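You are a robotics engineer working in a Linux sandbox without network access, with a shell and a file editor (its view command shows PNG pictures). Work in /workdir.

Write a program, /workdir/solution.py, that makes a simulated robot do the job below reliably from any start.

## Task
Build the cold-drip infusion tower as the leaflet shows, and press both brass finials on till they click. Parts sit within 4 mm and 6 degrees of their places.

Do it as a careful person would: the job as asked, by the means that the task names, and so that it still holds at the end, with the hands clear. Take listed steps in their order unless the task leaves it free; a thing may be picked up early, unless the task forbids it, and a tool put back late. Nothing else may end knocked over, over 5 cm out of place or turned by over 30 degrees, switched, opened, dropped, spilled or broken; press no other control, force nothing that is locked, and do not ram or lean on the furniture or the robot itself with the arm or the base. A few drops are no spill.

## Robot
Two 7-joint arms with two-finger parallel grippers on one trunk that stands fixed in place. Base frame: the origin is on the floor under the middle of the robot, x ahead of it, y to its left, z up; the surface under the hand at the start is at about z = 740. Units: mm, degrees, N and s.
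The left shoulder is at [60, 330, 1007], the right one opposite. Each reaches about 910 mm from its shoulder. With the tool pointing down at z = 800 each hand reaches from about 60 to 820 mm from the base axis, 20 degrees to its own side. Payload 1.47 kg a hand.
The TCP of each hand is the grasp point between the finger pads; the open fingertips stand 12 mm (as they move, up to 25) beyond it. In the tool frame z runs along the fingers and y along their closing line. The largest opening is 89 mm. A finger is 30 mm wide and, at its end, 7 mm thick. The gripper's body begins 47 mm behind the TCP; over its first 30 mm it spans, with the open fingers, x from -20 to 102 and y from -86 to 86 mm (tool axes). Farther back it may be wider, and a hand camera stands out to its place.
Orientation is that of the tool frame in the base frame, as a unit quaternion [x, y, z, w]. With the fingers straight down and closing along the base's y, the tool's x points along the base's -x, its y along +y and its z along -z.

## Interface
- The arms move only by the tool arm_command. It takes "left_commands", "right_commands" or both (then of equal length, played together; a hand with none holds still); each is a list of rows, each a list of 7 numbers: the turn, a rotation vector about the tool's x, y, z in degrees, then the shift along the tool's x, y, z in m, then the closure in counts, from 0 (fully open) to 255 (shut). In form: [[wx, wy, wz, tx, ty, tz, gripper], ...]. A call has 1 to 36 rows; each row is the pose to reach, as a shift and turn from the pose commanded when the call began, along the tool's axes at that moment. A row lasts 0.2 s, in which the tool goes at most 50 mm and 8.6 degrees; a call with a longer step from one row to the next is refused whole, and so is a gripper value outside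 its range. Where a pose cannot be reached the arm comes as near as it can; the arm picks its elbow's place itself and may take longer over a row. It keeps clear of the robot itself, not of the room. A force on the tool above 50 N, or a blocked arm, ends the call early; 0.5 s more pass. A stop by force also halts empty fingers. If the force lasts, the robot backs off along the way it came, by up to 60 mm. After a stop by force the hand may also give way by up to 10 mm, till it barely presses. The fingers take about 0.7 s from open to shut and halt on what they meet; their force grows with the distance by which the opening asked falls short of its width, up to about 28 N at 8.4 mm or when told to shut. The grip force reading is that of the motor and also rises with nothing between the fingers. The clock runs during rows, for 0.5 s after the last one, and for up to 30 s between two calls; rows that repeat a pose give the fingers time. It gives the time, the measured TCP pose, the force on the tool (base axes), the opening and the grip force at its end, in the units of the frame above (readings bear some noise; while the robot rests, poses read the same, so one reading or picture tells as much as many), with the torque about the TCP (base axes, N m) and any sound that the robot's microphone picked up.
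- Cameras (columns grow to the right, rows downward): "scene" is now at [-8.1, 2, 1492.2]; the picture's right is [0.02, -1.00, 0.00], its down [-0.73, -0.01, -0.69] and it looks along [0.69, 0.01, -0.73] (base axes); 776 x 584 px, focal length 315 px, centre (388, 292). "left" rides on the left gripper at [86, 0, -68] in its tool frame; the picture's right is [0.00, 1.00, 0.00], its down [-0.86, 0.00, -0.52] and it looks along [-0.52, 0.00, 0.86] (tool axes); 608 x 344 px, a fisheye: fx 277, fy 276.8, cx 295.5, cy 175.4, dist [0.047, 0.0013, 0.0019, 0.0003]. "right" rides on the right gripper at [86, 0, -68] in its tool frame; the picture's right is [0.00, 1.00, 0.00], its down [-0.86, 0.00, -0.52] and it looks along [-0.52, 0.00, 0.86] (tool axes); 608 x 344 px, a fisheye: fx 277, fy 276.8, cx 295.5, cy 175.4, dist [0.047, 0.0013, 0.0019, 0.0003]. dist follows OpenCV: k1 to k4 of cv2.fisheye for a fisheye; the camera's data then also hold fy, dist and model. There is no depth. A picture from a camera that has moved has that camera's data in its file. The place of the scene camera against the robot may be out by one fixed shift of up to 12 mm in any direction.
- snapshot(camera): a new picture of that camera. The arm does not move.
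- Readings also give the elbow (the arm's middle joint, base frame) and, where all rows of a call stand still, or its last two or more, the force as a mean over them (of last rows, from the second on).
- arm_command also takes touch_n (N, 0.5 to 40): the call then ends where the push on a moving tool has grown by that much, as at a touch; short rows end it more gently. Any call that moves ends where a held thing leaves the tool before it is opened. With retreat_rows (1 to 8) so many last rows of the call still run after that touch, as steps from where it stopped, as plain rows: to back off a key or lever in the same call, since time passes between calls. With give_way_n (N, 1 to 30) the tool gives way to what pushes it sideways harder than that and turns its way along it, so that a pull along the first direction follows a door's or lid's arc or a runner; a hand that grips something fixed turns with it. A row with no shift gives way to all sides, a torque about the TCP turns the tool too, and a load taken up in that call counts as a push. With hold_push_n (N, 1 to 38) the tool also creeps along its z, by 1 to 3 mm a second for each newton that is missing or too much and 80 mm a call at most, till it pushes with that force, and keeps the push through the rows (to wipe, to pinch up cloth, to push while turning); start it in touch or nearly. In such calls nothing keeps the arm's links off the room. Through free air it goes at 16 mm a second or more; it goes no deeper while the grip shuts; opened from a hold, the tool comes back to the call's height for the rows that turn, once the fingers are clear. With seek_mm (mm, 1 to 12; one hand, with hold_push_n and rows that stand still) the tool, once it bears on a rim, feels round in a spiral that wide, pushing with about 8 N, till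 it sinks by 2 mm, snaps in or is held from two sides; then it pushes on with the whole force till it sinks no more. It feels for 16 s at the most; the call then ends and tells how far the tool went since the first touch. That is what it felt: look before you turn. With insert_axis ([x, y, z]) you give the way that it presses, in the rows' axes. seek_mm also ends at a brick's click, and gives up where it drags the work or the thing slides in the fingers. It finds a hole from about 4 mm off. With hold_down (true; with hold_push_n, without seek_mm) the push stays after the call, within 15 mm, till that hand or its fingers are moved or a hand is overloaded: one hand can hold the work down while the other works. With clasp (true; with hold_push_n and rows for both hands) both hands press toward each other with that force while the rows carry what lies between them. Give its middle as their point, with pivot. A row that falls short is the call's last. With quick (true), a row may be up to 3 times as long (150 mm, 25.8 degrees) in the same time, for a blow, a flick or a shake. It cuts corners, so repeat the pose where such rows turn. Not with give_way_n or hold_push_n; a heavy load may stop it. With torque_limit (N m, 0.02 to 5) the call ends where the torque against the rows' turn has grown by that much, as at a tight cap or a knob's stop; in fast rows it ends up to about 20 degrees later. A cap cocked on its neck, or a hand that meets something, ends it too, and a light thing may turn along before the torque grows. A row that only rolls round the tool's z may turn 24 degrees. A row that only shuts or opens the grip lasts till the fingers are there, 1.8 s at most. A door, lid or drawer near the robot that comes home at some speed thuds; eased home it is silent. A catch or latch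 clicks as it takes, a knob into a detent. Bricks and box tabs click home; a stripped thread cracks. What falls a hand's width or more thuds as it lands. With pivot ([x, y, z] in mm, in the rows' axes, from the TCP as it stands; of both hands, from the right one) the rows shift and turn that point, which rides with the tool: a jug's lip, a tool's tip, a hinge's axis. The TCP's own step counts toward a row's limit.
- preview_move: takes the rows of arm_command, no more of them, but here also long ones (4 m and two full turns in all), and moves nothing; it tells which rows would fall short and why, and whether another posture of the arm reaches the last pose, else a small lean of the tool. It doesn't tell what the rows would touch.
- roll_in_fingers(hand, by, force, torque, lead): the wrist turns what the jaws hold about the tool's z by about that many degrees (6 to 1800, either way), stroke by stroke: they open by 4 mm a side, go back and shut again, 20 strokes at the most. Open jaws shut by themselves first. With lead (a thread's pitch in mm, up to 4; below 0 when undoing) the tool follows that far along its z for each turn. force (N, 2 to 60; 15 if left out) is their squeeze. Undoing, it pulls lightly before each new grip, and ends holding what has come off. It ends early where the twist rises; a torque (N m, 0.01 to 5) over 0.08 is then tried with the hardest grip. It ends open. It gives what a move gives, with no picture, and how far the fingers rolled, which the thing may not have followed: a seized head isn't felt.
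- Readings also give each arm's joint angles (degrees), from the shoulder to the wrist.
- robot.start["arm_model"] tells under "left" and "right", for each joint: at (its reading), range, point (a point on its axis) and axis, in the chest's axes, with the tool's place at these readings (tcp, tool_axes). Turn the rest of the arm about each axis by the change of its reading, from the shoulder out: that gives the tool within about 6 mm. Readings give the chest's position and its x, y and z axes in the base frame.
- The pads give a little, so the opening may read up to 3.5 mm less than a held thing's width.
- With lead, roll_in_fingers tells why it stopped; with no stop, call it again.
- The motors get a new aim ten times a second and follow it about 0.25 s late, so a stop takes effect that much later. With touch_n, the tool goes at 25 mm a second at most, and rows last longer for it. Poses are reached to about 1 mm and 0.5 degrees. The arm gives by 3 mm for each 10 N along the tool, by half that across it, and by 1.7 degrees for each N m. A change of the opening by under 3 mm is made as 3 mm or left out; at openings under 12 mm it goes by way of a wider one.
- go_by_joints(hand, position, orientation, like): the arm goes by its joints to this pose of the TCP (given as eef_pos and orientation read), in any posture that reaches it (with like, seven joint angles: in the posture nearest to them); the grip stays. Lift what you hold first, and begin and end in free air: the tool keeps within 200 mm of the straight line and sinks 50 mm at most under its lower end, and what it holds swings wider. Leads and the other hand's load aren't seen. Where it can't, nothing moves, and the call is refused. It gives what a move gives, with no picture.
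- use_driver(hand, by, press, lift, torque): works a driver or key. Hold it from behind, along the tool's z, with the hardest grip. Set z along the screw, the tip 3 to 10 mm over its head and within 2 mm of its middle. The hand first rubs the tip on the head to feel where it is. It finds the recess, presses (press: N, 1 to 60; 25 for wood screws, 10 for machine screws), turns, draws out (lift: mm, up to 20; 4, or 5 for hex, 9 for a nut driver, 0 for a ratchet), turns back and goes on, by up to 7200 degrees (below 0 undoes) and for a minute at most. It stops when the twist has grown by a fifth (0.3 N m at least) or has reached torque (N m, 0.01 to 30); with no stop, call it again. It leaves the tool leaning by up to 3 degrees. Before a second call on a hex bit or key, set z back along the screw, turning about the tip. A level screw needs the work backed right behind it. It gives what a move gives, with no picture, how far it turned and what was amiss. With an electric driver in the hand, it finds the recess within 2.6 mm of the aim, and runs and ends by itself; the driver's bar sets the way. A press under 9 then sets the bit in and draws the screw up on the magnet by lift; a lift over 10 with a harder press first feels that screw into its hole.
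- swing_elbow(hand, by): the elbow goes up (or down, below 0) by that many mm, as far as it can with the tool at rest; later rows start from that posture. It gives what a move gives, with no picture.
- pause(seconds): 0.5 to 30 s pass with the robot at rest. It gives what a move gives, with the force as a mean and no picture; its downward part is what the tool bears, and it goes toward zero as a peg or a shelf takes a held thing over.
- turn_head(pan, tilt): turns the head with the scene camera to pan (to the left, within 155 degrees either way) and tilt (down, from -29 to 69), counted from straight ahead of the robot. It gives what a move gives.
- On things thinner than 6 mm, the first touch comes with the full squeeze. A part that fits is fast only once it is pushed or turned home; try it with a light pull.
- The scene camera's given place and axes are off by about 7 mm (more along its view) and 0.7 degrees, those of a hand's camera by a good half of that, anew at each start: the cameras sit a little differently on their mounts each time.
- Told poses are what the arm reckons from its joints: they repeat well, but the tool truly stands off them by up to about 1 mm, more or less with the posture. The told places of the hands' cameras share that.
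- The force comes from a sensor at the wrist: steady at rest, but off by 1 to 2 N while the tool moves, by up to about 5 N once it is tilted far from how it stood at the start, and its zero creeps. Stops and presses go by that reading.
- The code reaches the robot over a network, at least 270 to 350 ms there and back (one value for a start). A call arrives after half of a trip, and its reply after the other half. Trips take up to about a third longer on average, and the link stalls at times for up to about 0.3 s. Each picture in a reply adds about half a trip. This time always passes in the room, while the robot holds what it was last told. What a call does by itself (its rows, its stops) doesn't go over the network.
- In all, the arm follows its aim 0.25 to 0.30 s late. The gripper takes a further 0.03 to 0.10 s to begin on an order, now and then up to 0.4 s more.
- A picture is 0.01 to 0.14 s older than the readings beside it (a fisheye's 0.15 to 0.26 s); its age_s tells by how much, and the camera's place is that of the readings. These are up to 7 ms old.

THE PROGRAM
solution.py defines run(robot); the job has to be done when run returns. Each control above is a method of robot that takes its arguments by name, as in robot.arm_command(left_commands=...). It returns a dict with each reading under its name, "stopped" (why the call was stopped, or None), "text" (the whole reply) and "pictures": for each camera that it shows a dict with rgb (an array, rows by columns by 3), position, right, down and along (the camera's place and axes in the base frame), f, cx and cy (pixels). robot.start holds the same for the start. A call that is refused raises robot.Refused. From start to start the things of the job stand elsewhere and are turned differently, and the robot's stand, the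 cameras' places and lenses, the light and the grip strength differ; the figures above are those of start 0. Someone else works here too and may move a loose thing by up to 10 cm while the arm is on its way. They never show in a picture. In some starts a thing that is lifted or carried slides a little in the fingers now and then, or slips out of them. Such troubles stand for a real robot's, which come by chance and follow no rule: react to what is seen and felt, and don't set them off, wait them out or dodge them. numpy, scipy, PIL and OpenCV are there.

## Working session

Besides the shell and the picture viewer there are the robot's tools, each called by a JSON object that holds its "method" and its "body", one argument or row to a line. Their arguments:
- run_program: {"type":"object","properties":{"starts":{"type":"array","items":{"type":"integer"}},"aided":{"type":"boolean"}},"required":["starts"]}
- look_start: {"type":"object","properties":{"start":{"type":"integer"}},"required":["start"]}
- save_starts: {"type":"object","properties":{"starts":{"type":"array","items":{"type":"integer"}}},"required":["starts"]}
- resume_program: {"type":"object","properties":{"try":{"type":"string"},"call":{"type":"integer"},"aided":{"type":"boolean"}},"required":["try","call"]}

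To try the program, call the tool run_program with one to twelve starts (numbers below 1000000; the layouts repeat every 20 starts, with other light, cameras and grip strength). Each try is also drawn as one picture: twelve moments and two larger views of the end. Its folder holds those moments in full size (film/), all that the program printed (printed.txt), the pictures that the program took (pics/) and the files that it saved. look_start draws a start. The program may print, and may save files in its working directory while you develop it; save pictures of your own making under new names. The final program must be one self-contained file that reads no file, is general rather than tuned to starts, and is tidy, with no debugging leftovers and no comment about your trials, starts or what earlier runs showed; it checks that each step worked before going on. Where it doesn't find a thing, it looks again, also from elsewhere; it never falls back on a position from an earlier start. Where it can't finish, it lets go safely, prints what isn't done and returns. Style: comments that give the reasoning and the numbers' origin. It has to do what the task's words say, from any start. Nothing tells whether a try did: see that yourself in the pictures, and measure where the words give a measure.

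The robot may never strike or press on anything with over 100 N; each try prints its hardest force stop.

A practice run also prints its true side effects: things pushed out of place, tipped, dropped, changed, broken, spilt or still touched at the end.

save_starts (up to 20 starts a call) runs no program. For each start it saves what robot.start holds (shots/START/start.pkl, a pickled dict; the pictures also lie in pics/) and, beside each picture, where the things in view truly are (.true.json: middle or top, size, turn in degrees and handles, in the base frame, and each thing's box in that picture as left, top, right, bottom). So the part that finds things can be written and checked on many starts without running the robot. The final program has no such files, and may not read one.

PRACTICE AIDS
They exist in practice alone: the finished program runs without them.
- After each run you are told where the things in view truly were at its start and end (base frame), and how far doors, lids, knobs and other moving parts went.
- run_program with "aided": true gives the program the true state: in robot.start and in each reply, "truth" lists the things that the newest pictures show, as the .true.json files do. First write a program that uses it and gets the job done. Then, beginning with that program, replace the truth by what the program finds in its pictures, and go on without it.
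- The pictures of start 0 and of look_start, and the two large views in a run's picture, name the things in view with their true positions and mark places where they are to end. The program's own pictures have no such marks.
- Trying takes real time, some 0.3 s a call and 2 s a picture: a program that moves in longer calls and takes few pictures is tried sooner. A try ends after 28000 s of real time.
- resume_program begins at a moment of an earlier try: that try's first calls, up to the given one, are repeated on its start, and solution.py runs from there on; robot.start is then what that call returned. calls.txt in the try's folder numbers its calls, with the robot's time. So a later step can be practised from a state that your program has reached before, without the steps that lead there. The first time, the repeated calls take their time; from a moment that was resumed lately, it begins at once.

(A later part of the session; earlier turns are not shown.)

```bash
cd /workdir; sed -n 288,308p src/h_job.py; cat src/g_scene.py
```

```text
                for room in rooms:
                    postures, costs = rate_moves(room, chains, 0)
                    k = costs.argmin()
                    plans.append((max(costs[k], then) + far, room.arm, postures[k], chains[k], far * way))
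        cost, *plan = min(plans, key=lambda plan: plan[0], default=[np.inf])
        print("SHOVE", part.shape.name, now, np.round(cost), plan and (plan[0].name, plan[3]), "call", _DEV["n"])  # dev
        if cost >= now:
            return False
        (arm, posture, (look, start, end, leave), move), before = plan, part.centre
        if "dry" in _DEV: return True  # dev
        self.inspect(arm, part, 60, posture, look)
        if norm(part.centre - before) < 5:
            arm.set_width(0)
            arm.line(start, step=5, touch_n=5) or arm.line(end, step=4, touch_n=5)
            arm.line(arm.pose @ shift(-BACK_OFF * Z))
            part.pose = shift(move) @ part.pose
            self.inspect(arm, part, 60, arm.solve(leave[None], arm.joints)[0][0], leave)
        return True

    def pick(self, plan):
        """Picks up the plan's part; False if it lies elsewhere than was thought, so that a new plan is needed."""

# ------------------------------------------------------------------ the tower and the table

class Seat:
    """Where one part belongs: on these seats' parts, `along` from their middle.

    `height` is that of its foot above the table, and `entry` the height at which
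    it first meets the tower on its way down.
    """

    snug = True

    def __init__(self, shape, height=0.0, entry=0.0, on=(), along=0.0):
        self.shape, self.height, self.depth, self.on, self.along = shape, height, entry - height, on, along
        self.part, self.filled = None, False  # what is in it, and whether anything ever was
        self.checked = False  # whether that has been seen to sit well
        self.unclicked, self.presses = False, 0  # for a finial

    @property
    def pose(self):
        """It goes where the tops of the parts under it truly are: the posts have some play."""
        tops = np.array([seat.part.top for seat in self.on])
        line = tops[0] - tops[1] if len(tops) == 2 else self.on[0].part.pose[:3, 0]
        return (shift([*tops[:, :2].mean(0), TABLE + self.height])
                @ turn(np.degrees(np.arctan2(line[1], line[0])) * Z) @ shift(self.along * X))

    @property
    def pending(self):
        """Whether it needs work. Three hard presses without a click are not bettered by a fourth."""
        return not self.part or self.unclicked and self.presses < 3


class Spot:
    """A place off the tower to set a part down: the bare table, or a holder at most 20 mm deep."""

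    depth, on, along = 20.0, (), 0.0

    def __init__(self, shape, pose):
        self.shape, self.pose = shape, pose
        self.snug = apply(pose, shape.skin)[:, 2].min() > TABLE + 8


def leaflet():
    """The leaflet's eleven steps. A finial rests 2 mm above the shelf until it is pressed."""
    ends = (POST_PITCH, -POST_PITCH)
    base = Seat(BASE)
    flask = Seat(FLASK, 17, 26, [base])
    long_posts = [Seat(LONG_POST, 10, 26, [base], end) for end in ends]
    lower = Seat(SHELF, 148, 175, long_posts)
    chamber = Seat(CHAMBER, 88, 160, [lower])
    strainer = Seat(FILTER, 106, 184, [chamber])
    short_posts = [Seat(SHORT_POST, 160, 175, [lower], end) for end in ends]
    upper = Seat(SHELF, 232, 255, short_posts)
    finials = [Seat(FINIAL, 246, 255, [upper], end) for end in ends]
    reservoir = Seat(RESERVOIR, 196.7, 244, [upper])
    lid = Seat(LID, 279, 286, [reservoir])
    return [base, flask, *long_posts, lower, chamber, strainer, *short_posts, upper, *finials, reservoir, lid]


class Scene:
    """What is believed to be where: the tower, the loose parts, and all else."""

    def __init__(self):
        self.seats, self.loose = leaflet(), []
        self.clutter, self.wall = np.empty((0, 3)), np.inf
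        self.fixtures = None  # the clutter as the first survey showed it
        self.outline = None  # round the parts as they were laid out; within it there is surely table
        self.phantoms = []  # matches from afar that proved false from close by

    @property
    def base(self):
        return self.seats[0].part

    def tower(self):
        return [seat.part for seat in self.seats if seat.part]

    def empty_seats(self):
        return [seat for seat in self.seats if not seat.part]

    def things(self, *but):
        return [thing for thing in self.tower() + self.loose if thing.pose is not None and thing not in but]

    def points(self, *but):
        return np.vstack([self.clutter, *(thing.skin for thing in self.things(*but))])

    def foreseen(self, shape):
        """The scene as it will be when the turn of this kind of part has come."""
        future = copy.copy(self)
        future.seats = leaflet()
        future.seats[0].part = self.base
        for seat in itertools.takewhile(lambda seat: seat.shape is not shape, future.seats[1:]):
            seat.part = Thing(seat.shape, seat.pose)
        future.loose = [part for part in self.loose if any(seat.shape is part.shape for seat in future.empty_seats())]
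        return future

    def spots(self, part, poses=None):
        """Ways to set a part down at the roomiest places on the table: a list for each place."""
        poses = poses or part.shape.resting_poses()[bool(part.shape.racked)::3]
        places, taken = np.mgrid[340:720:20, -360:380:20].reshape(2, -1).T, cKDTree(self.points(part)[:, :2])
        inside = [cv2.pointPolygonTest(self.outline, place.tolist(), True) for place in places]
        # A long part needs its room one way only, so each of its poses is checked by itself.
        room = np.minimum(taken.query(places)[0] - min(part.shape.size, 35), np.add(inside, 50))
        while room.max() > 20:
            place = places[room.argmax()]
            room[norm(places - place) < 80] = 0
            spots = [Spot(part.shape, shift([*place, 0]) @ pose) for pose in poses]
            yield [spot for spot in spots if taken.query(apply(spot.pose, part.shape.skin)[:, :2])[0].min() > 15]

    def move_tower(self, pose):
        """Puts the base at this pose; all that stands on it goes along."""
        move = pose @ inverse(self.base.pose)
        for thing in self.tower():
            thing.pose = move @ thing.pose

    def find_base(self, sweeps):
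        """Finds the base. The first time, when it is bare, it serves to calibrate each camera."""
        views = sum(sweeps, [])
        for _, base in Volume(views).candidates(BASE, [], 5, astray=False):
            shares = []
            for own in sweeps:
                if not self.base:
                    own[0].camera.correction = np.eye(4)
                for reach in (10, 4):
                    share = fit(base, own, [0, 0, 8, 10, 10, 0], reach=reach, calibrate=not self.base)
                shares.append(share)
            print("  base", shares, dev_err(base))  # dev
            if min(shares) > (0.3 if self.base else 0.5):
                break
        else:
            raise Trouble("the tower's base is not to be seen")
        if self.base:
            # Its two ends are alike, so the nearer heading is kept.
            self.move_tower(base.pose @ turn(180 * Z * (base.pose[:3, 0] @ self.base.pose[:3, 0] < 0)))
            self.follow_base(views)
        else:
            self.seats[0].part = base

    def follow_base(self, views):
        """The base is not fixed to the table, and may be nudged."""
        base = Thing(BASE, self.base.pose)
        share = fit(base, views, [0, 0, 1, 1.5, 1.5, 0], self.things(self.base), reach=3)
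        print("   base", round(share, 2), dev_err(base))  # dev
        if share > 0.5:
            self.move_tower(base.pose)

    def measure_seat(self, seat, view):
        """Measures the parts that carry a seat."""
        self.follow_base([view])
        for under in seat.on:
            part = Thing(under.shape, under.part.pose)
            if len(view.model_edges(part, self.things(under.part))[0]) < (70 if part.shape.flat else 20):
                continue  # so few edges would let it drift
            # A plate's height is known, but the camera's is not quite, which from a low sight would look like a shift.
            spread = [0, 0, 0.5, 0.8, 0.8, 1] if part.shape.flat else [0.5, 0.5, 0, 1, 1, 0]
            share = fit(part, [view], spread, self.things(under.part), frame=shift(part.pose[:3, 3]), reach=4)
            print("   on", part.shape.name, round(share, 2), dev_err(part))  # dev
            if share < CHANCE:
                raise Trouble(f"the {part.shape.name} does not show where it stood")
            # Seen through a held glass it shows poorly; then the earlier measure is the better one.
            if share > 0.8 * plain(part):
                under.part.pose = shift((under.part.pose - part.pose)[2, 3] * Z) @ part.pose

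    def check_vessels(self, view):
        """Makes sure that nothing has left the inside of the tower, as long as that is open from above."""
        gone = []
        for seat in self.seats if any(seat.shape is SHELF for seat in self.empty_seats()) else ():
            if seat.part and seat.shape in (FLASK, CHAMBER, FILTER):
                part, others = Thing(seat.shape, seat.part.pose), self.things(seat.part)
                shown = len(view.model_edges(part, others)[0]) > 60  # fewer edges tell nothing
                print("   vessel", part.shape.name, round(fit(Thing(seat.shape, seat.part.pose), [view], np.ones(6), others, reach=3), 2)) if shown else 0  # dev
                if shown and fit(part, [view], np.ones(6), others, reach=3) < CHANCE + 0.05:
                    seat.checked = False
                    gone.append(part.shape.name)
        if gone:
            raise Trouble(f"the {gone[0]} is no longer in its place")

    def sits(self, seat, views):
        """Whether the pictures show the seat's part within the task's 4 mm and 6 degrees of it."""
        part = Thing(seat.shape, seat.pose)
        share = fit(part, views, [2, 2, 2, 1.5, 1.5, 1.5], self.things(seat.part), reach=4)
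        print("   set", seat.shape.name, round(share, 2), np.concatenate(difference(seat.pose, part.pose)), dev_err(part))  # dev
        if seat.shape is CHAMBER and share < 0.32:
            return False  # the empty ring alone shows over a quarter of its edges
        if seat.checked:
            # It only has to be there still. Should the tower have come to lean, what it carries has gone along.
            if share > plain(part):
                seat.part.pose = part.pose
            return share > 0.6 * plain(part)
        seat.part.pose = seat.pose
        off = (part.centre - seat.part.centre) * [1, 1, 0.6]  # from above, heights are measured worse
        return share > (0.35 if len(views) == 1 else 0.8 * plain(part)) and norm(off) < 4 and part.lean < 6

    def check_tower(self, views):
        """Finds which of the parts that were put on the tower are there."""
        shown = set()
        for seat, following in zip(self.seats[1:], [*self.seats[2:], None]):
            if seat.filled:
                seat.part = seat.part or Thing(seat.shape, seat.pose)
                # Once built in, the flask and the filter show little from afar; `check_vessels` watches them.
                if seat.shape in (FLASK, FILTER) and following.filled and seat.checked or self.sits(seat, views):
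                    shown.add(seat)
        for seat in reversed(self.seats[1:]):
            seat.checked = seat in shown
            if seat.checked:
                shown.update(seat.on)  # what carries it must be there too
            else:
                seat.part = None

    def weighed(self, belief, thing):
        """A belief, halved for each time that the match proved false, and far from where parts were laid out."""
        ghosts = sum(thing.shape is ghost.shape and thing.overlaps(ghost) for ghost in self.phantoms)
        outside = 0 if self.outline is None else -cv2.pointPolygonTest(self.outline, thing.centre[:2].tolist(), True)
        return belief / 2 ** (ghosts + ramp(outside, 80, 160))

    def perched(self, seat, views):
        """Ways in which a part may be caught askew on its seat, as (belief, thing)."""
        poses = [seat.pose @ shift(up * Z + seat.shape.centre) @ turn(yaw * Z) @ turn(tilt * Y) @ turn(-yaw * Z)
                 for up in (5, seat.depth / 2, seat.depth) for tilt in (8, 22) for yaw in range(0, 360, 60)]
        things = [Thing(seat.shape, pose @ shift(-seat.shape.centre), astray=True) for pose in poses]
        views = sorted(views, key=lambda view: norm(view.eye - things[0].centre))[:6]
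        return [(fit(thing, views, resting_spread(thing), self.things(), reach=4) ** 2, thing) for thing in things]

    def find_parts(self, views):
        """Finds a loose part for each empty seat. The plainest come first, and rule out false matches."""
        volume, self.loose = Volume(views), []
        wanted = [seat.shape for seat in self.empty_seats()]
        found = [pair for seat in self.empty_seats() if seat.filled and all(under.part for under in seat.on)
                 for pair in self.perched(seat, views)]

        def claim(least):
            # Real parts score 0.27 at the least, and those of glass 0.15.
            rated = [(belief / (0.15 if thing.shape.glassy else 0.27), thing) for belief, thing in found]
            for rating, thing in sorted(rated, key=lambda pair: -pair[0]):
                if rating > least and thing.shape in wanted and not any(map(thing.overlaps, self.loose)):
                    print("  survey", thing.shape.name, round(float(rating), 2), [round(float(r), 2) for r in sorted([r for r, t in rated if t.shape is thing.shape])[::-1][:3]], len(found), dev_err(thing))  # dev
                    wanted.remove(thing.shape)
                    self.loose.append(thing)

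        # The chamber and the reservoir look so alike that they are weighed against each other.
        kinds = [SHELF], [LONG_POST], [SHORT_POST], [LID], [FINIAL], [FILTER], [CHAMBER, RESERVOIR], [FLASK]
        for effort, shapes in itertools.product(ROUNDS, kinds):
            found += [(self.weighed(belief, thing), thing) for shape in shapes if shape in wanted
                      for belief, thing in search(shape, volume, self.things(), *effort)]
            claim(1)
        claim(1 / 3)

    def sort_clutter(self, part):
        """Close to a part, stereo can't tell clutter from it; there only what has stood from the first counts."""
        depth = part.depth(self.fixtures)
        missed = np.sum(depth > 3) > 2  # the first survey took the part itself for clutter
        beside = self.fixtures[(depth >= -MARGIN) & (depth < -1) & ~missed]
        self.clutter = np.vstack([self.clutter[part.depth(self.clutter) < -MARGIN], beside])

    def update(self, sweeps, close_views=()):
        """Brings all up to date from each hand's sweep of pictures over the table."""
        views = sum(sweeps, [])
        self.loose = []
        self.find_base(sweeps)
        self.check_tower(views)
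        self.find_parts([*views, *close_views])
        if self.outline is None:
            self.outline = cv2.convexHull(np.float32([thing.centre[:2] for thing in self.things()]))
        pairs = [(a, b) for sweep in sweeps for a, b in itertools.pairwise(sweep) if norm(a.eye - b.eye) < 90]
        self.clutter = find_clutter(pairs, views, self.things())
        self.fixtures = self.clutter if self.fixtures is None else self.fixtures
        for part in self.loose:
            self.sort_clutter(part)
        self.wall = find_wall([view for view in views if view.eye[1] > 200]) - 4
```

```bash
cd /workdir; cat src/a_base.py src/b_arm.py src/c_shapes.py
```

```text
"""Builds the cold-drip infusion tower.

The hand cameras survey the table and are calibrated on the tower's base. Each
part is then found by its colours, measured by its edges, picked up with a grasp
that suits both ends of its way, measured again in the fingers, set down by feel
and checked. Units: mm, degrees, N. Poses are 4x4 matrices in the base frame.
"""
import copy
import itertools
from collections import namedtuple

import cv2
import numpy as np
from scipy import ndimage
from scipy.sparse.csgraph import dijkstra
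from scipy.spatial import cKDTree
from scipy.spatial.transform import Rotation

TABLE = 740.0  # height of the work surface, from the task
X, Y, Z = np.eye(3)
SIDE = {"left": 1, "right": -1}  # sign of y on each hand's own side


class Trouble(Exception):
    """A step went wrong in a way that a new look and a new attempt may mend."""


# ------------------------------------------------------------------ geometry

def shift(vector):
    pose = np.eye(4)
    pose[:3, 3] = vector
    return pose


def turn(vector):
    """Rotation about the origin by a rotation vector in degrees."""
    pose = np.eye(4)
    pose[:3, :3] = cv2.Rodrigues(np.radians(np.asarray(vector, float)))[0]
    return pose


def apply(pose, points):
    """Points carried by a pose; a stack of poses gives a stack of point sets."""
    return points @ np.swapaxes(pose[..., :3, :3], -1, -2) + pose[..., None, :3, 3]


def inverse(pose):
    return np.linalg.inv(pose)


def norm(vectors):
    return np.linalg.norm(vectors, axis=-1)


def unit(vectors):
    return vectors / np.maximum(norm(vectors), 1e-9)[..., None]


def angle(a, b):
    return np.degrees(np.arccos(np.clip(np.sum(unit(a) * unit(b), axis=-1), -1, 1)))


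def difference(a, b):
    """Pose b as seen from pose a: rotation vector in degrees, and shift."""
    step = inverse(a) @ b
    return Rotation.from_matrix(step[..., :3, :3]).as_rotvec(degrees=True), step[..., :3, 3]


def tool_pose(position, yaw, tilt=0.0):
    """Fingers down with the camera towards `yaw`, their tips swung `tilt` to that side."""
    return shift(position) @ turn(yaw * Z) @ turn(-tilt * Y) @ turn(180 * X)


def thin_out(points, cell):
    """Indices of one point in each cube of the given size."""
    return np.unique(np.round(points / cell), axis=0, return_index=True)[1]


def upright_along(axis):
    """The least rotation that takes the z axis to the given direction."""
    return turn(unit(np.cross(Z, axis) + 1e-8 * X) * angle(Z, axis))


# ------------------------------------------------------------------ the arms

def fingertip(width):
    """How far the fingertips stand beyond the TCP.

    The fingers swing on 55 mm links; this gives the task's 12 mm when they are
    open and about 25 mm when they are nearly shut.
    """
    return np.sqrt(55 ** 2 - (width / 2 - 9) ** 2) - 30


def hand_spheres(width):
    """Spheres (x, y, z, radius) in the tool frame that cover a hand at this opening."""
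    tip, half = fingertip(width), width / 2
    # A finger is 30 wide, 7 thick at its end and 13.5 behind that; its links bulge 41 out.
    finger = [(x, half + 3.5, tip - 3.5, 4) for x in (-11.5, -4, 4, 11.5)]
    finger += [(x, half + 7, tip - back, 7) for x in (-9, 0, 9) for back in (14, 25, 36)]
    finger += [(x, half + out, tip - back, r) for x in (-6, 6) for out, back, r in ((14, 48, 14), (26, 64, 16))]
    finger += [(0, half / 2 + 26, -72, 22)]
    body = [(0, -22, -72, 25), (0, 0, -72, 25), (0, 22, -72, 25), (0, -12, -108, 39), (0, 12, -108, 39),
            (0, 0, -145, 45), (0, 0, -190, 50), (97, 0, -68, 31), (62, 0, -98, 24)]
    return np.array([(x, s * y, z, r) for x, y, z, r in finger for s in (1, -1)] + body)


class Arm:
    """One arm: its kinematics, from the robot's own model, and its movements."""

    # Joint bounds for planning. The third joint is held so that the elbow leans a little
    # inwards, away from any wall. The others stay clear of their stops, and of the straight
    # elbow and wrist, where rows could only be followed by a swing of the elbow.
    LOW = np.array([-120, -75, 10, 38, -140, 8, -160])
    HIGH = np.array([120, 100, 10, 165, 140, 150, 160])

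    def __init__(self, robot, name):
        self.robot, self.name = robot, name
        self.reading = robot.start
        self.closure = 0
        self.load = None  # the part in the fingers,
        self.hold, self.grip = None, None  # how it is held, and its pose in the tool frame
        self.pulled = None  # the way in which its weight pulled when it was lifted, in the tool frame
        self.bumped = False  # whether it has met something since then
        self.clicks = 0  # how many have been heard during this arm's moves
        self.doubts = []  # postures at which something went wrong, to be shunned in the next attempt
        model = robot.start["arm_model"][name]
        chest = shift(robot.start["chest position"])
        chest[:3, :3] = np.transpose(robot.start["chest axes"])
        self.zero = np.array(model["at"], float)
        self.pivots = apply(chest, np.array(model["point"], float))
        self.axes = unit(np.array(model["axis"]) @ chest[:3, :3].T)
        tool = shift(model["tcp"])
        tool[:3, :3] = Rotation.from_matrix(np.transpose(model["tool_axes"])).as_matrix()
        self.tool = chest @ tool

    def read(self, what):
        return np.array(self.reading[f"{self.name}_{what}"], float)

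    @property
    def pose(self):
        pose = shift(self.read("eef_pos"))
        pose[:3, :3] = Rotation.from_quat(self.read("orientation")).as_matrix()
        return pose

    @property
    def joints(self):
        return self.read("joint angles")

    @property
    def width(self):
        return float(self.read("width"))

    def forward(self, joints):
        """Tool poses, and each joint's pivot and axis, for rows of joint angles."""
        angles = np.radians(np.atleast_2d(joints) - self.zero)
        chain = np.tile(np.eye(4), (len(angles), 1, 1))
        pivots, axes = [], []
        for pivot, axis, a in zip(self.pivots, self.axes, angles.T):
            pivots.append(chain[:, :3, :3] @ pivot + chain[:, :3, 3])
            axes.append(chain[:, :3, :3] @ axis)
            cross = np.zeros((4, 4))
            cross[:3, :3] = np.cross(np.eye(3), axis)
            cross[:3, 3] = np.cross(pivot, axis)
            chain = chain @ (np.eye(4) + np.sin(a)[:, None, None] * cross
                             + (1 - np.cos(a))[:, None, None] * (cross @ cross))
        return chain @ self.tool, np.stack(pivots, 1), np.stack(axes, 1)

    def solve(self, poses, seeds=None):
        """Joint angles for a stack of tool poses, and which of them are reached."""
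        if seeds is None:
            # Arm turned towards the wrist, and the hand rolled to its heading.
            wrist = poses[:, :3, 3] - 200 * poses[:, :3, 2] - self.pivots[0]
            azimuth = np.degrees(np.arctan2(wrist[:, 1], wrist[:, 0]))
            heading = np.degrees(np.arctan2(poses[:, 1, 0] + poses[:, 0, 1], poses[:, 0, 0] - poses[:, 1, 1]))
            sign = np.sign(self.axes[0, 2])
            seeds = np.tile([0.0, 5, 0, 105, 0, 70, 0], (len(poses), 1))
            seeds[:, 0] = sign * azimuth
            seeds[:, 6] = sign * ((azimuth - heading + 180) % 360 - 180)
        joints = np.clip(np.broadcast_to(seeds, (len(poses), 7)), self.LOW, self.HIGH)
        miss = np.full(len(poses), np.inf)
        for _ in range(40):
            busy = miss > 0.2
            if not busy.any():
                break
            tool, pivots, axes = self.forward(joints[busy])
            spin = Rotation.from_matrix(poses[busy, :3, :3] @ np.swapaxes(tool[:, :3, :3], 1, 2))
            # A turn counts as the shift that it gives at the end of a 200 mm lever.
            error = np.hstack([poses[busy, :3, 3] - tool[:, :3, 3], 200 * spin.as_rotvec()])
            rates = np.concatenate([np.cross(axes, tool[:, None, :3, 3] - pivots), 200 * axes], 2)
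            rates[:, 2] = 0
            damped = np.swapaxes(rates, 1, 2) @ rates + 60 * np.eye(6)
            step = np.degrees(rates @ np.linalg.solve(damped, error[..., None]))[..., 0]
            step *= 25 / np.maximum(abs(step).max(1, keepdims=True), 25)
            joints[busy] = np.clip(joints[busy] + step, self.LOW, self.HIGH)
            miss[busy] = norm(error)
        return joints, miss < 1

    def link_spheres(self, joints):
        """Centres and radii of spheres round the wrist, the forearm and the elbow.

        The joint housings stand out sideways, 115 mm at the elbow.
        """
        tool, pivots, _ = self.forward(joints)
        elbow, wrist = pivots[:, 3], pivots[:, 5]
        centres = [tool[:, :3, 3] - 240 * tool[:, :3, 2]]
        centres += [wrist + (elbow - wrist) * k for k in (0, 0.25, 0.5, 0.75, 1)]
        return np.stack(centres, 1), np.array([65.0, 75, 75, 85, 105, 120])

    def take(self, reply, touch=False):
        """Keeps a call's readings, and returns whether it ended at a touch that was asked for."""
        self.reading = reply
        sounds = reply["text"].partition("heard")[2].partition("\n")[0]
        self.clicks += "snap" in sounds or "click" in sounds
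        if self.load and self.width < 3:
            name, self.load.pose, self.load = self.load.shape.name, None, None
            raise Trouble(f"the {name} has slipped out of the fingers")
        self.bumped |= bool(reply["stopped"])
        if reply["stopped"] and not touch:
            if self.load:
                self.take(self.robot.pause(seconds=1), touch=True)  # if the load is gone, the fingers shut meanwhile
            raise Trouble(f"the {self.name} arm was {reply['stopped']}")
        return bool(reply["stopped"])

    def command(self, poses, **options):
        """Sends tool poses as rows."""
        turns, shifts = difference(self.pose, np.array(poses))
        rows = [[*w, *(t / 1000), self.closure] for w, t in zip(turns.tolist(), shifts)]
        return self.take(self.robot.arm_command(**{f"{self.name}_commands": rows}, **options), "touch_n" in options)

    def line(self, goal, step=12.0, **options):
        """Moves straight to a pose, `step` mm a row, and lets the tool settle there."""
        start = self.pose
        spin, move = difference(start, goal)
        count = int(min(33, np.ceil(max(norm(move) / step, norm(spin) / 5, 1e-6))))
        poses = [start @ shift(move * k) @ turn(spin * k) for k in np.arange(1, count + 1) / count]
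        return self.command(poses + [goal], **options)

    def swing(self, joints, pose=None, splits=3):
        """Goes to a posture by the joints, each turning evenly from where it stands."""
        poses = self.forward(np.linspace(self.joints, joints, 20))[0]
        pose, points = poses[-1] if pose is None else pose, poses[:, :3, 3]
        # The robot refuses a move that bows out by 200 mm or dips by 50; its halves do less.
        bow = norm(np.cross(points - points[0], unit(points[-1] - points[0]))).max()
        dip = points[[0, -1], 2].min() - points[:, 2].min()
        halve = splits and (bow > 160 or dip > 35)
        try:
            if not halve:
                self.take(self.robot.go_by_joints(
                    hand=self.name, position=pose[:3, 3].tolist(), like=joints.tolist(),
                    orientation=Rotation.from_matrix(pose[:3, :3]).as_quat().tolist()))
        except self.robot.Refused:
            halve = splits > 0
            if not halve:
                self.line(pose)  # rows may pass nearer to the robot itself, and so short a piece is almost straight
        if halve:
            self.swing((self.joints + joints) / 2, None, splits - 1)
            self.swing(joints, pose, splits - 1)
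        if norm(self.pose[:3, 3] - pose[:3, 3]) > 10:
            raise Trouble(f"the {self.name} arm did not arrive")

    def set_width(self, width):
        """Opens or shuts the fingers; the 255 counts span the 89 mm evenly."""
        self.closure = int(np.clip(round((89 - width) / 89 * 255), 0, 255))
        self.command([self.pose] * 3)

# ------------------------------------------------------------------ the parts' shapes
# Each shape is a few simple pieces round the z axis, with z = 0 at its foot. A piece
# tells what lies inside it, which edges it shows to an eye, and points on its skin.

def ring(radius, z, spacing):
    """Points on a circle round the z axis, and their tangents."""
    a = np.linspace(0, 2 * np.pi, max(8, int(2 * np.pi * radius / spacing)), endpoint=False)
    return (np.column_stack([radius * np.cos(a), radius * np.sin(a), np.full(len(a), z)]),
            np.column_stack([-np.sin(a), np.cos(a), 0 * a]))


class Round:
    """A cylinder, cone or tube from height z0 to z1."""

    def __init__(self, material, z0, z1, r0, r1=None, bore=0.0, rims=(0, 1)):
        self.material, self.bore, self.rims = material, bore, rims
        self.z, self.r = (z0, z1), (r0, r0 if r1 is None else r1)

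    def depth(self, points):
        radius, z = np.hypot(points[..., 0], points[..., 1]), points[..., 2]
        depth = np.minimum(np.interp(z, self.z, self.r) - radius, np.minimum(z - self.z[0], self.z[1] - z))
        return np.minimum(depth, radius - self.bore) if self.bore else depth

    def edges(self, eye, spacing):
        edges, slope = [], (self.r[1] - self.r[0]) / (self.z[1] - self.z[0])
        for end, radius in [(end, r) for end in self.rims for r in (self.r[end], self.bore) if r]:
            points, tangents = ring(radius, self.z[end], spacing)
            # Of a rim that is seen through glass, only the near side shows.
            shown = np.sum((unit(points * [1, 1, 0]) - slope * Z) * (eye - points), axis=1) > 0
            shown |= self.material != "glass" or (eye[2] > self.z[end]) == end
            edges.append((points[shown], tangents[shown]))
        # The two lines along which the sight grazes the side.
        graze = (self.r[0] + slope * (eye[2] - self.z[0])) / max(np.hypot(eye[0], eye[1]), 1e-6)
        if abs(graze) < 1:
            z = np.arange(self.z[0] + spacing / 2, self.z[1], spacing)
            for a in np.arctan2(eye[1], eye[0]) + np.arccos(graze) * np.array([1, -1]):
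                out = np.array([np.cos(a), np.sin(a), 0])
                edges.append((np.outer(np.interp(z, self.z, self.r), out) + np.outer(z, Z),
                              np.tile(unit(slope * out + Z), (len(z), 1))))
        return edges

    def skin(self):
        heights = np.linspace(*self.z, int((self.z[1] - self.z[0]) / 4) + 2)
        rings = [(np.interp(z, self.z, self.r), z) for z in heights]
        if self.material != "glass":
            rings += [(r, z) for z, top in zip(self.z, self.r) for r in np.arange(top - 3, self.bore, -4)]
        return np.vstack([ring(r, z, 4)[0] for r, z in rings])


class Ball:
    def __init__(self, material, z, radius):
        self.material, self.centre, self.radius = material, z * Z, radius

    def depth(self, points):
        return self.radius - norm(points - self.centre)

    def edges(self, eye, spacing):
        sight = eye - self.centre
        ahead = self.radius ** 2 / norm(sight)
        points, tangents = ring(np.sqrt(max(self.radius ** 2 - ahead ** 2, 1)), ahead, spacing)
        facing = upright_along(sight)[:3, :3]
        return [(points @ facing.T + self.centre, tangents @ facing.T)]

    def skin(self):
        return np.vstack([ring(self.radius * np.sin(a), self.radius * np.cos(a), 4)[0]
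                          for a in np.linspace(0.2, np.pi - 0.2, 9)]) + self.centre


class Plate:
    """A flat piece; `inside` gives how far points (x, y) lie within its outline."""

    def __init__(self, material, thickness, inside, rims=(0, 1)):
        self.material, self.thickness, self.inside, self.rims = material, thickness, inside, rims
        grid = np.mgrid[-110.1:110:0.5, -70.1:70:0.5].reshape(2, -1).T
        near = grid[abs(inside(grid)) < 0.25]
        inward = np.column_stack([inside(near + d) - inside(near - d) for d in np.eye(2) / 100])
        self.outline = np.pad(near - unit(inward) * inside(near)[:, None], ((0, 0), (0, 1)))
        self.tangents = np.cross(Z, np.pad(unit(inward), ((0, 0), (0, 1))))

    def depth(self, points):
        return np.minimum(self.inside(points[..., :2]), np.minimum(points[..., 2], self.thickness - points[..., 2]))

    def edges(self, eye, spacing):
        some = thin_out(self.outline, spacing)
        return [(self.outline[some] + end * self.thickness * Z, self.tangents[some]) for end in self.rims]

    def skin(self):
        face = np.mgrid[-110:110:4.0, -70:70:4.0, 0:1].reshape(3, -1).T
        face = face[self.inside(face[:, :2]) > 0]
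        rim = self.outline[thin_out(self.outline, 4)]
        return np.vstack([face, face + self.thickness * Z] + [rim + z * Z for z in np.linspace(0, self.thickness, 4)])


POST_PITCH = 64.0  # from the tower's middle to each post


def slab(xy, length, width, corner):
    beyond = abs(xy) - [length / 2 - corner, width / 2 - corner]
    return corner - norm(np.maximum(beyond, 0)) - np.minimum(beyond.max(-1), 0)


def holes(xy, middle, post):
    return np.minimum(norm(xy) - middle, norm(abs(xy) - [POST_PITCH, 0]) - post)


class Shape:
    """`racked` is the foot's height in its holder; `tilts` are the ways it can lie on the table."""

    def __init__(self, name, pieces, tilts=(0,), racked=None):
        self.name, self.pieces, self.tilts, self.racked = name, pieces, tilts, racked
        skins = [piece.skin() for piece in pieces]
        self.skin = np.vstack(skins)
        self.materials = np.concatenate([[p.material] * len(s) for p, s in zip(pieces, skins)])
        self.height = self.skin[:, 2].max()
        self.centre = self.height / 2 * Z
        self.size = norm(self.skin - self.centre).max()
        self.flat = isinstance(pieces[0], Plate)
        self.glassy = "glass" in self.materials
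        box = np.mgrid[tuple(slice(low, high, 3.5) for low, high in zip(self.skin.min(0), self.skin.max(0)))]
        self.core = box.reshape(3, -1).T[self.depth(box.reshape(3, -1).T) > 1]

    def resting_poses(self, astray=False):
        """Each way it can rest, with its centre over the origin.

        A part that has gone astray leans on something, or lies on the base or a holder.
        """
        poses = [] if self.racked is None or astray else [shift((TABLE + self.racked) * Z)]
        ways = [(tilt, 28 * astray) for tilt in self.tilts]
        if astray:
            ways += [(tilt, 0) for tilt in ((10, 20, 35) if self.flat else range(15, 180, 15))]
        for tilt, floor in ways:
            pose = turn(tilt * Y) @ shift(-self.centre)
            pose = shift((TABLE + floor - apply(pose, self.skin)[:, 2].min()) * Z) @ pose
            # Headings lie so close that no end of it is more than about 8 mm out, nor a thin collar 3 mm.
            span = 360 if tilt % 180 else 180 if self.flat else 1
            fine = self.size > 60 or self.glassy and not astray
            poses += [turn(yaw * Z) @ pose for yaw in range(0, span, 10 if fine else 20)]
        return poses

    def depth(self, points):
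        return np.max([piece.depth(points) for piece in self.pieces], axis=0)

    def hides(self, points):
        """Which points lie inside an opaque piece."""
        inside = np.zeros(points.shape[:-1], bool)
        near = norm(points - self.centre) < self.size
        for piece in self.pieces:
            if piece.material != "glass":
                inside[near] |= piece.depth(points[near]) > 0.15
        return inside


def post_head(shoulder, top):
    """A post's upper end: the collar that carries a shelf, and the chamfered pin."""
    return [Round("dark", shoulder - 16, shoulder - 12, 9.2, 10.9, rims=()),
            Round("dark", shoulder - 12, shoulder, 10.8, rims=(1,)),
            Round("brass", shoulder, top - 1.5, 6), Round("brass", top - 1.5, top, 6, 4.7, rims=(1,))]


# The sizes were measured on the parts. Rims that show no clear edge are left out.
BASE = Shape("base", [
    Plate("red", 26, lambda xy: np.minimum(slab(xy, 190, 120, 12), holes(xy, 29.3, 6.3)), rims=(1,))])
SHELF = Shape("ring shelf", [
    Plate("red", 12, lambda xy: np.minimum(np.maximum(slab(xy, 159, 31, 15.5), 38 - norm(xy)), holes(xy, 27, 6.5)))])
LONG_POST = Shape("long post", [
    Round("brass", 0, 16, 6, rims=()), Round("dark", 16, 28, 10.8, rims=(0,)), Round("dark", 28, 32, 10.6, 9, rims=()),
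    Round("dark", 32, 122, 9, rims=()), *post_head(138, 165)], tilts=(90,), racked=10)
SHORT_POST = Shape("short post", [
    Round("brass", 0, 18, 10.9), Round("dark", 18, 21, 10.8, 9, rims=()), Round("dark", 21, 56, 9, rims=()),
    *post_head(72, 95)], tilts=(0, 90), racked=14)
FINIAL = Shape("finial", [
    Round("brass", 0, 0.5, 10.7, bore=6.5, rims=(0,)), Round("brass", 0.5, 13.5, 10.7, rims=(1,)),
    Ball("brass", 21.8, 11.45)], tilts=(0, 89))
FLASK = Shape("catch flask", [
    Round("glass", 0, 1, 27, 28.2, rims=()), Round("glass", 1, 37, 28.2, rims=(0,)),
    Round("glass", 5.7, 6.7, 25.2, rims=(0,)),  # its inner floor, the brightest edge in a shadow
    Round("glass", 37, 54, 28.2, 18.8, rims=()), Round("glass", 54, 62, 18.8, rims=()),
    Round("glass", 62, 65.7, 19, 20.7, rims=(1,))], tilts=(0, 90, 180))
CHAMBER = Shape("infusion chamber", [
    Round("glass", 0, 14, 3.5, 6, rims=()), Round("glass", 14, 96, 25.9, rims=(1,)),
    Round("brass", 72, 77, 30.5, bore=26)], tilts=(85, 98, 180), racked=20)
RESERVOIR = Shape("drip reservoir", [
    Round("valve", 0, 25.5, 5.4, rims=(1,)), Round("glass", 25.5, 89.5, 25.8, rims=(1,)),
    Round("brass", 47.3, 52.6, 30.3, bore=25.8)], tilts=(0, 77, 98, 180))
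FILTER = Shape("steel filter", [
    Round("steel", 0, 5, 22), Round("steel", 5, 73, 2.1, rims=()), Round("black", 73, 84.5, 6.8),
    Round("black", 84.5, 86, 6.8, 5.3, rims=())], tilts=(0, 100))
# Set down at 75 degrees, the lid rocks onto its foot; that is how it is turned over.
LID = Shape("wooden lid", [
    Round("red", 0, 7, 21.5), Round("red", 7, 12, 27.3), Round("dark", 12, 25.5, 7, 9.3, rims=()),
    Round("dark", 25.5, 27.3, 9.3, 8.4, rims=(1,))], tilts=(0, 75, 140, 180))


class Thing:
    """A part and where it is believed to be; the pose is None while it is lost."""

    def __init__(self, shape, pose=None, astray=False):
        self.shape, self.pose, self.astray = shape, pose, astray
        self.slides = 0  # how often it has slid in the fingers

    @property
    def centre(self):
        return apply(self.pose, self.shape.centre)[0]

    @property
    def top(self):
        return apply(self.pose, self.shape.height * Z)[0]

    @property
    def skin(self):
        return apply(self.pose, self.shape.skin)

    def depth(self, points):
        return self.shape.depth(apply(inverse(self.pose), points))

    def overlaps(self, other):
        """Whether the two would have to share some room."""
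        shared = ((a.depth(apply(b.pose, b.shape.core)) > 0).mean() for a, b in ((self, other), (other, self)))
        return norm(self.centre - other.centre) < self.shape.size + other.shape.size and max(shared) > 0.04

    @property
    def sunk(self):
        """Whether it lies deeper in the table than a picture can be out."""
        return self.skin[:, 2].min() < TABLE - 10

    @property
    def lean(self):
        return angle(self.pose[:3, 2], Z)
```

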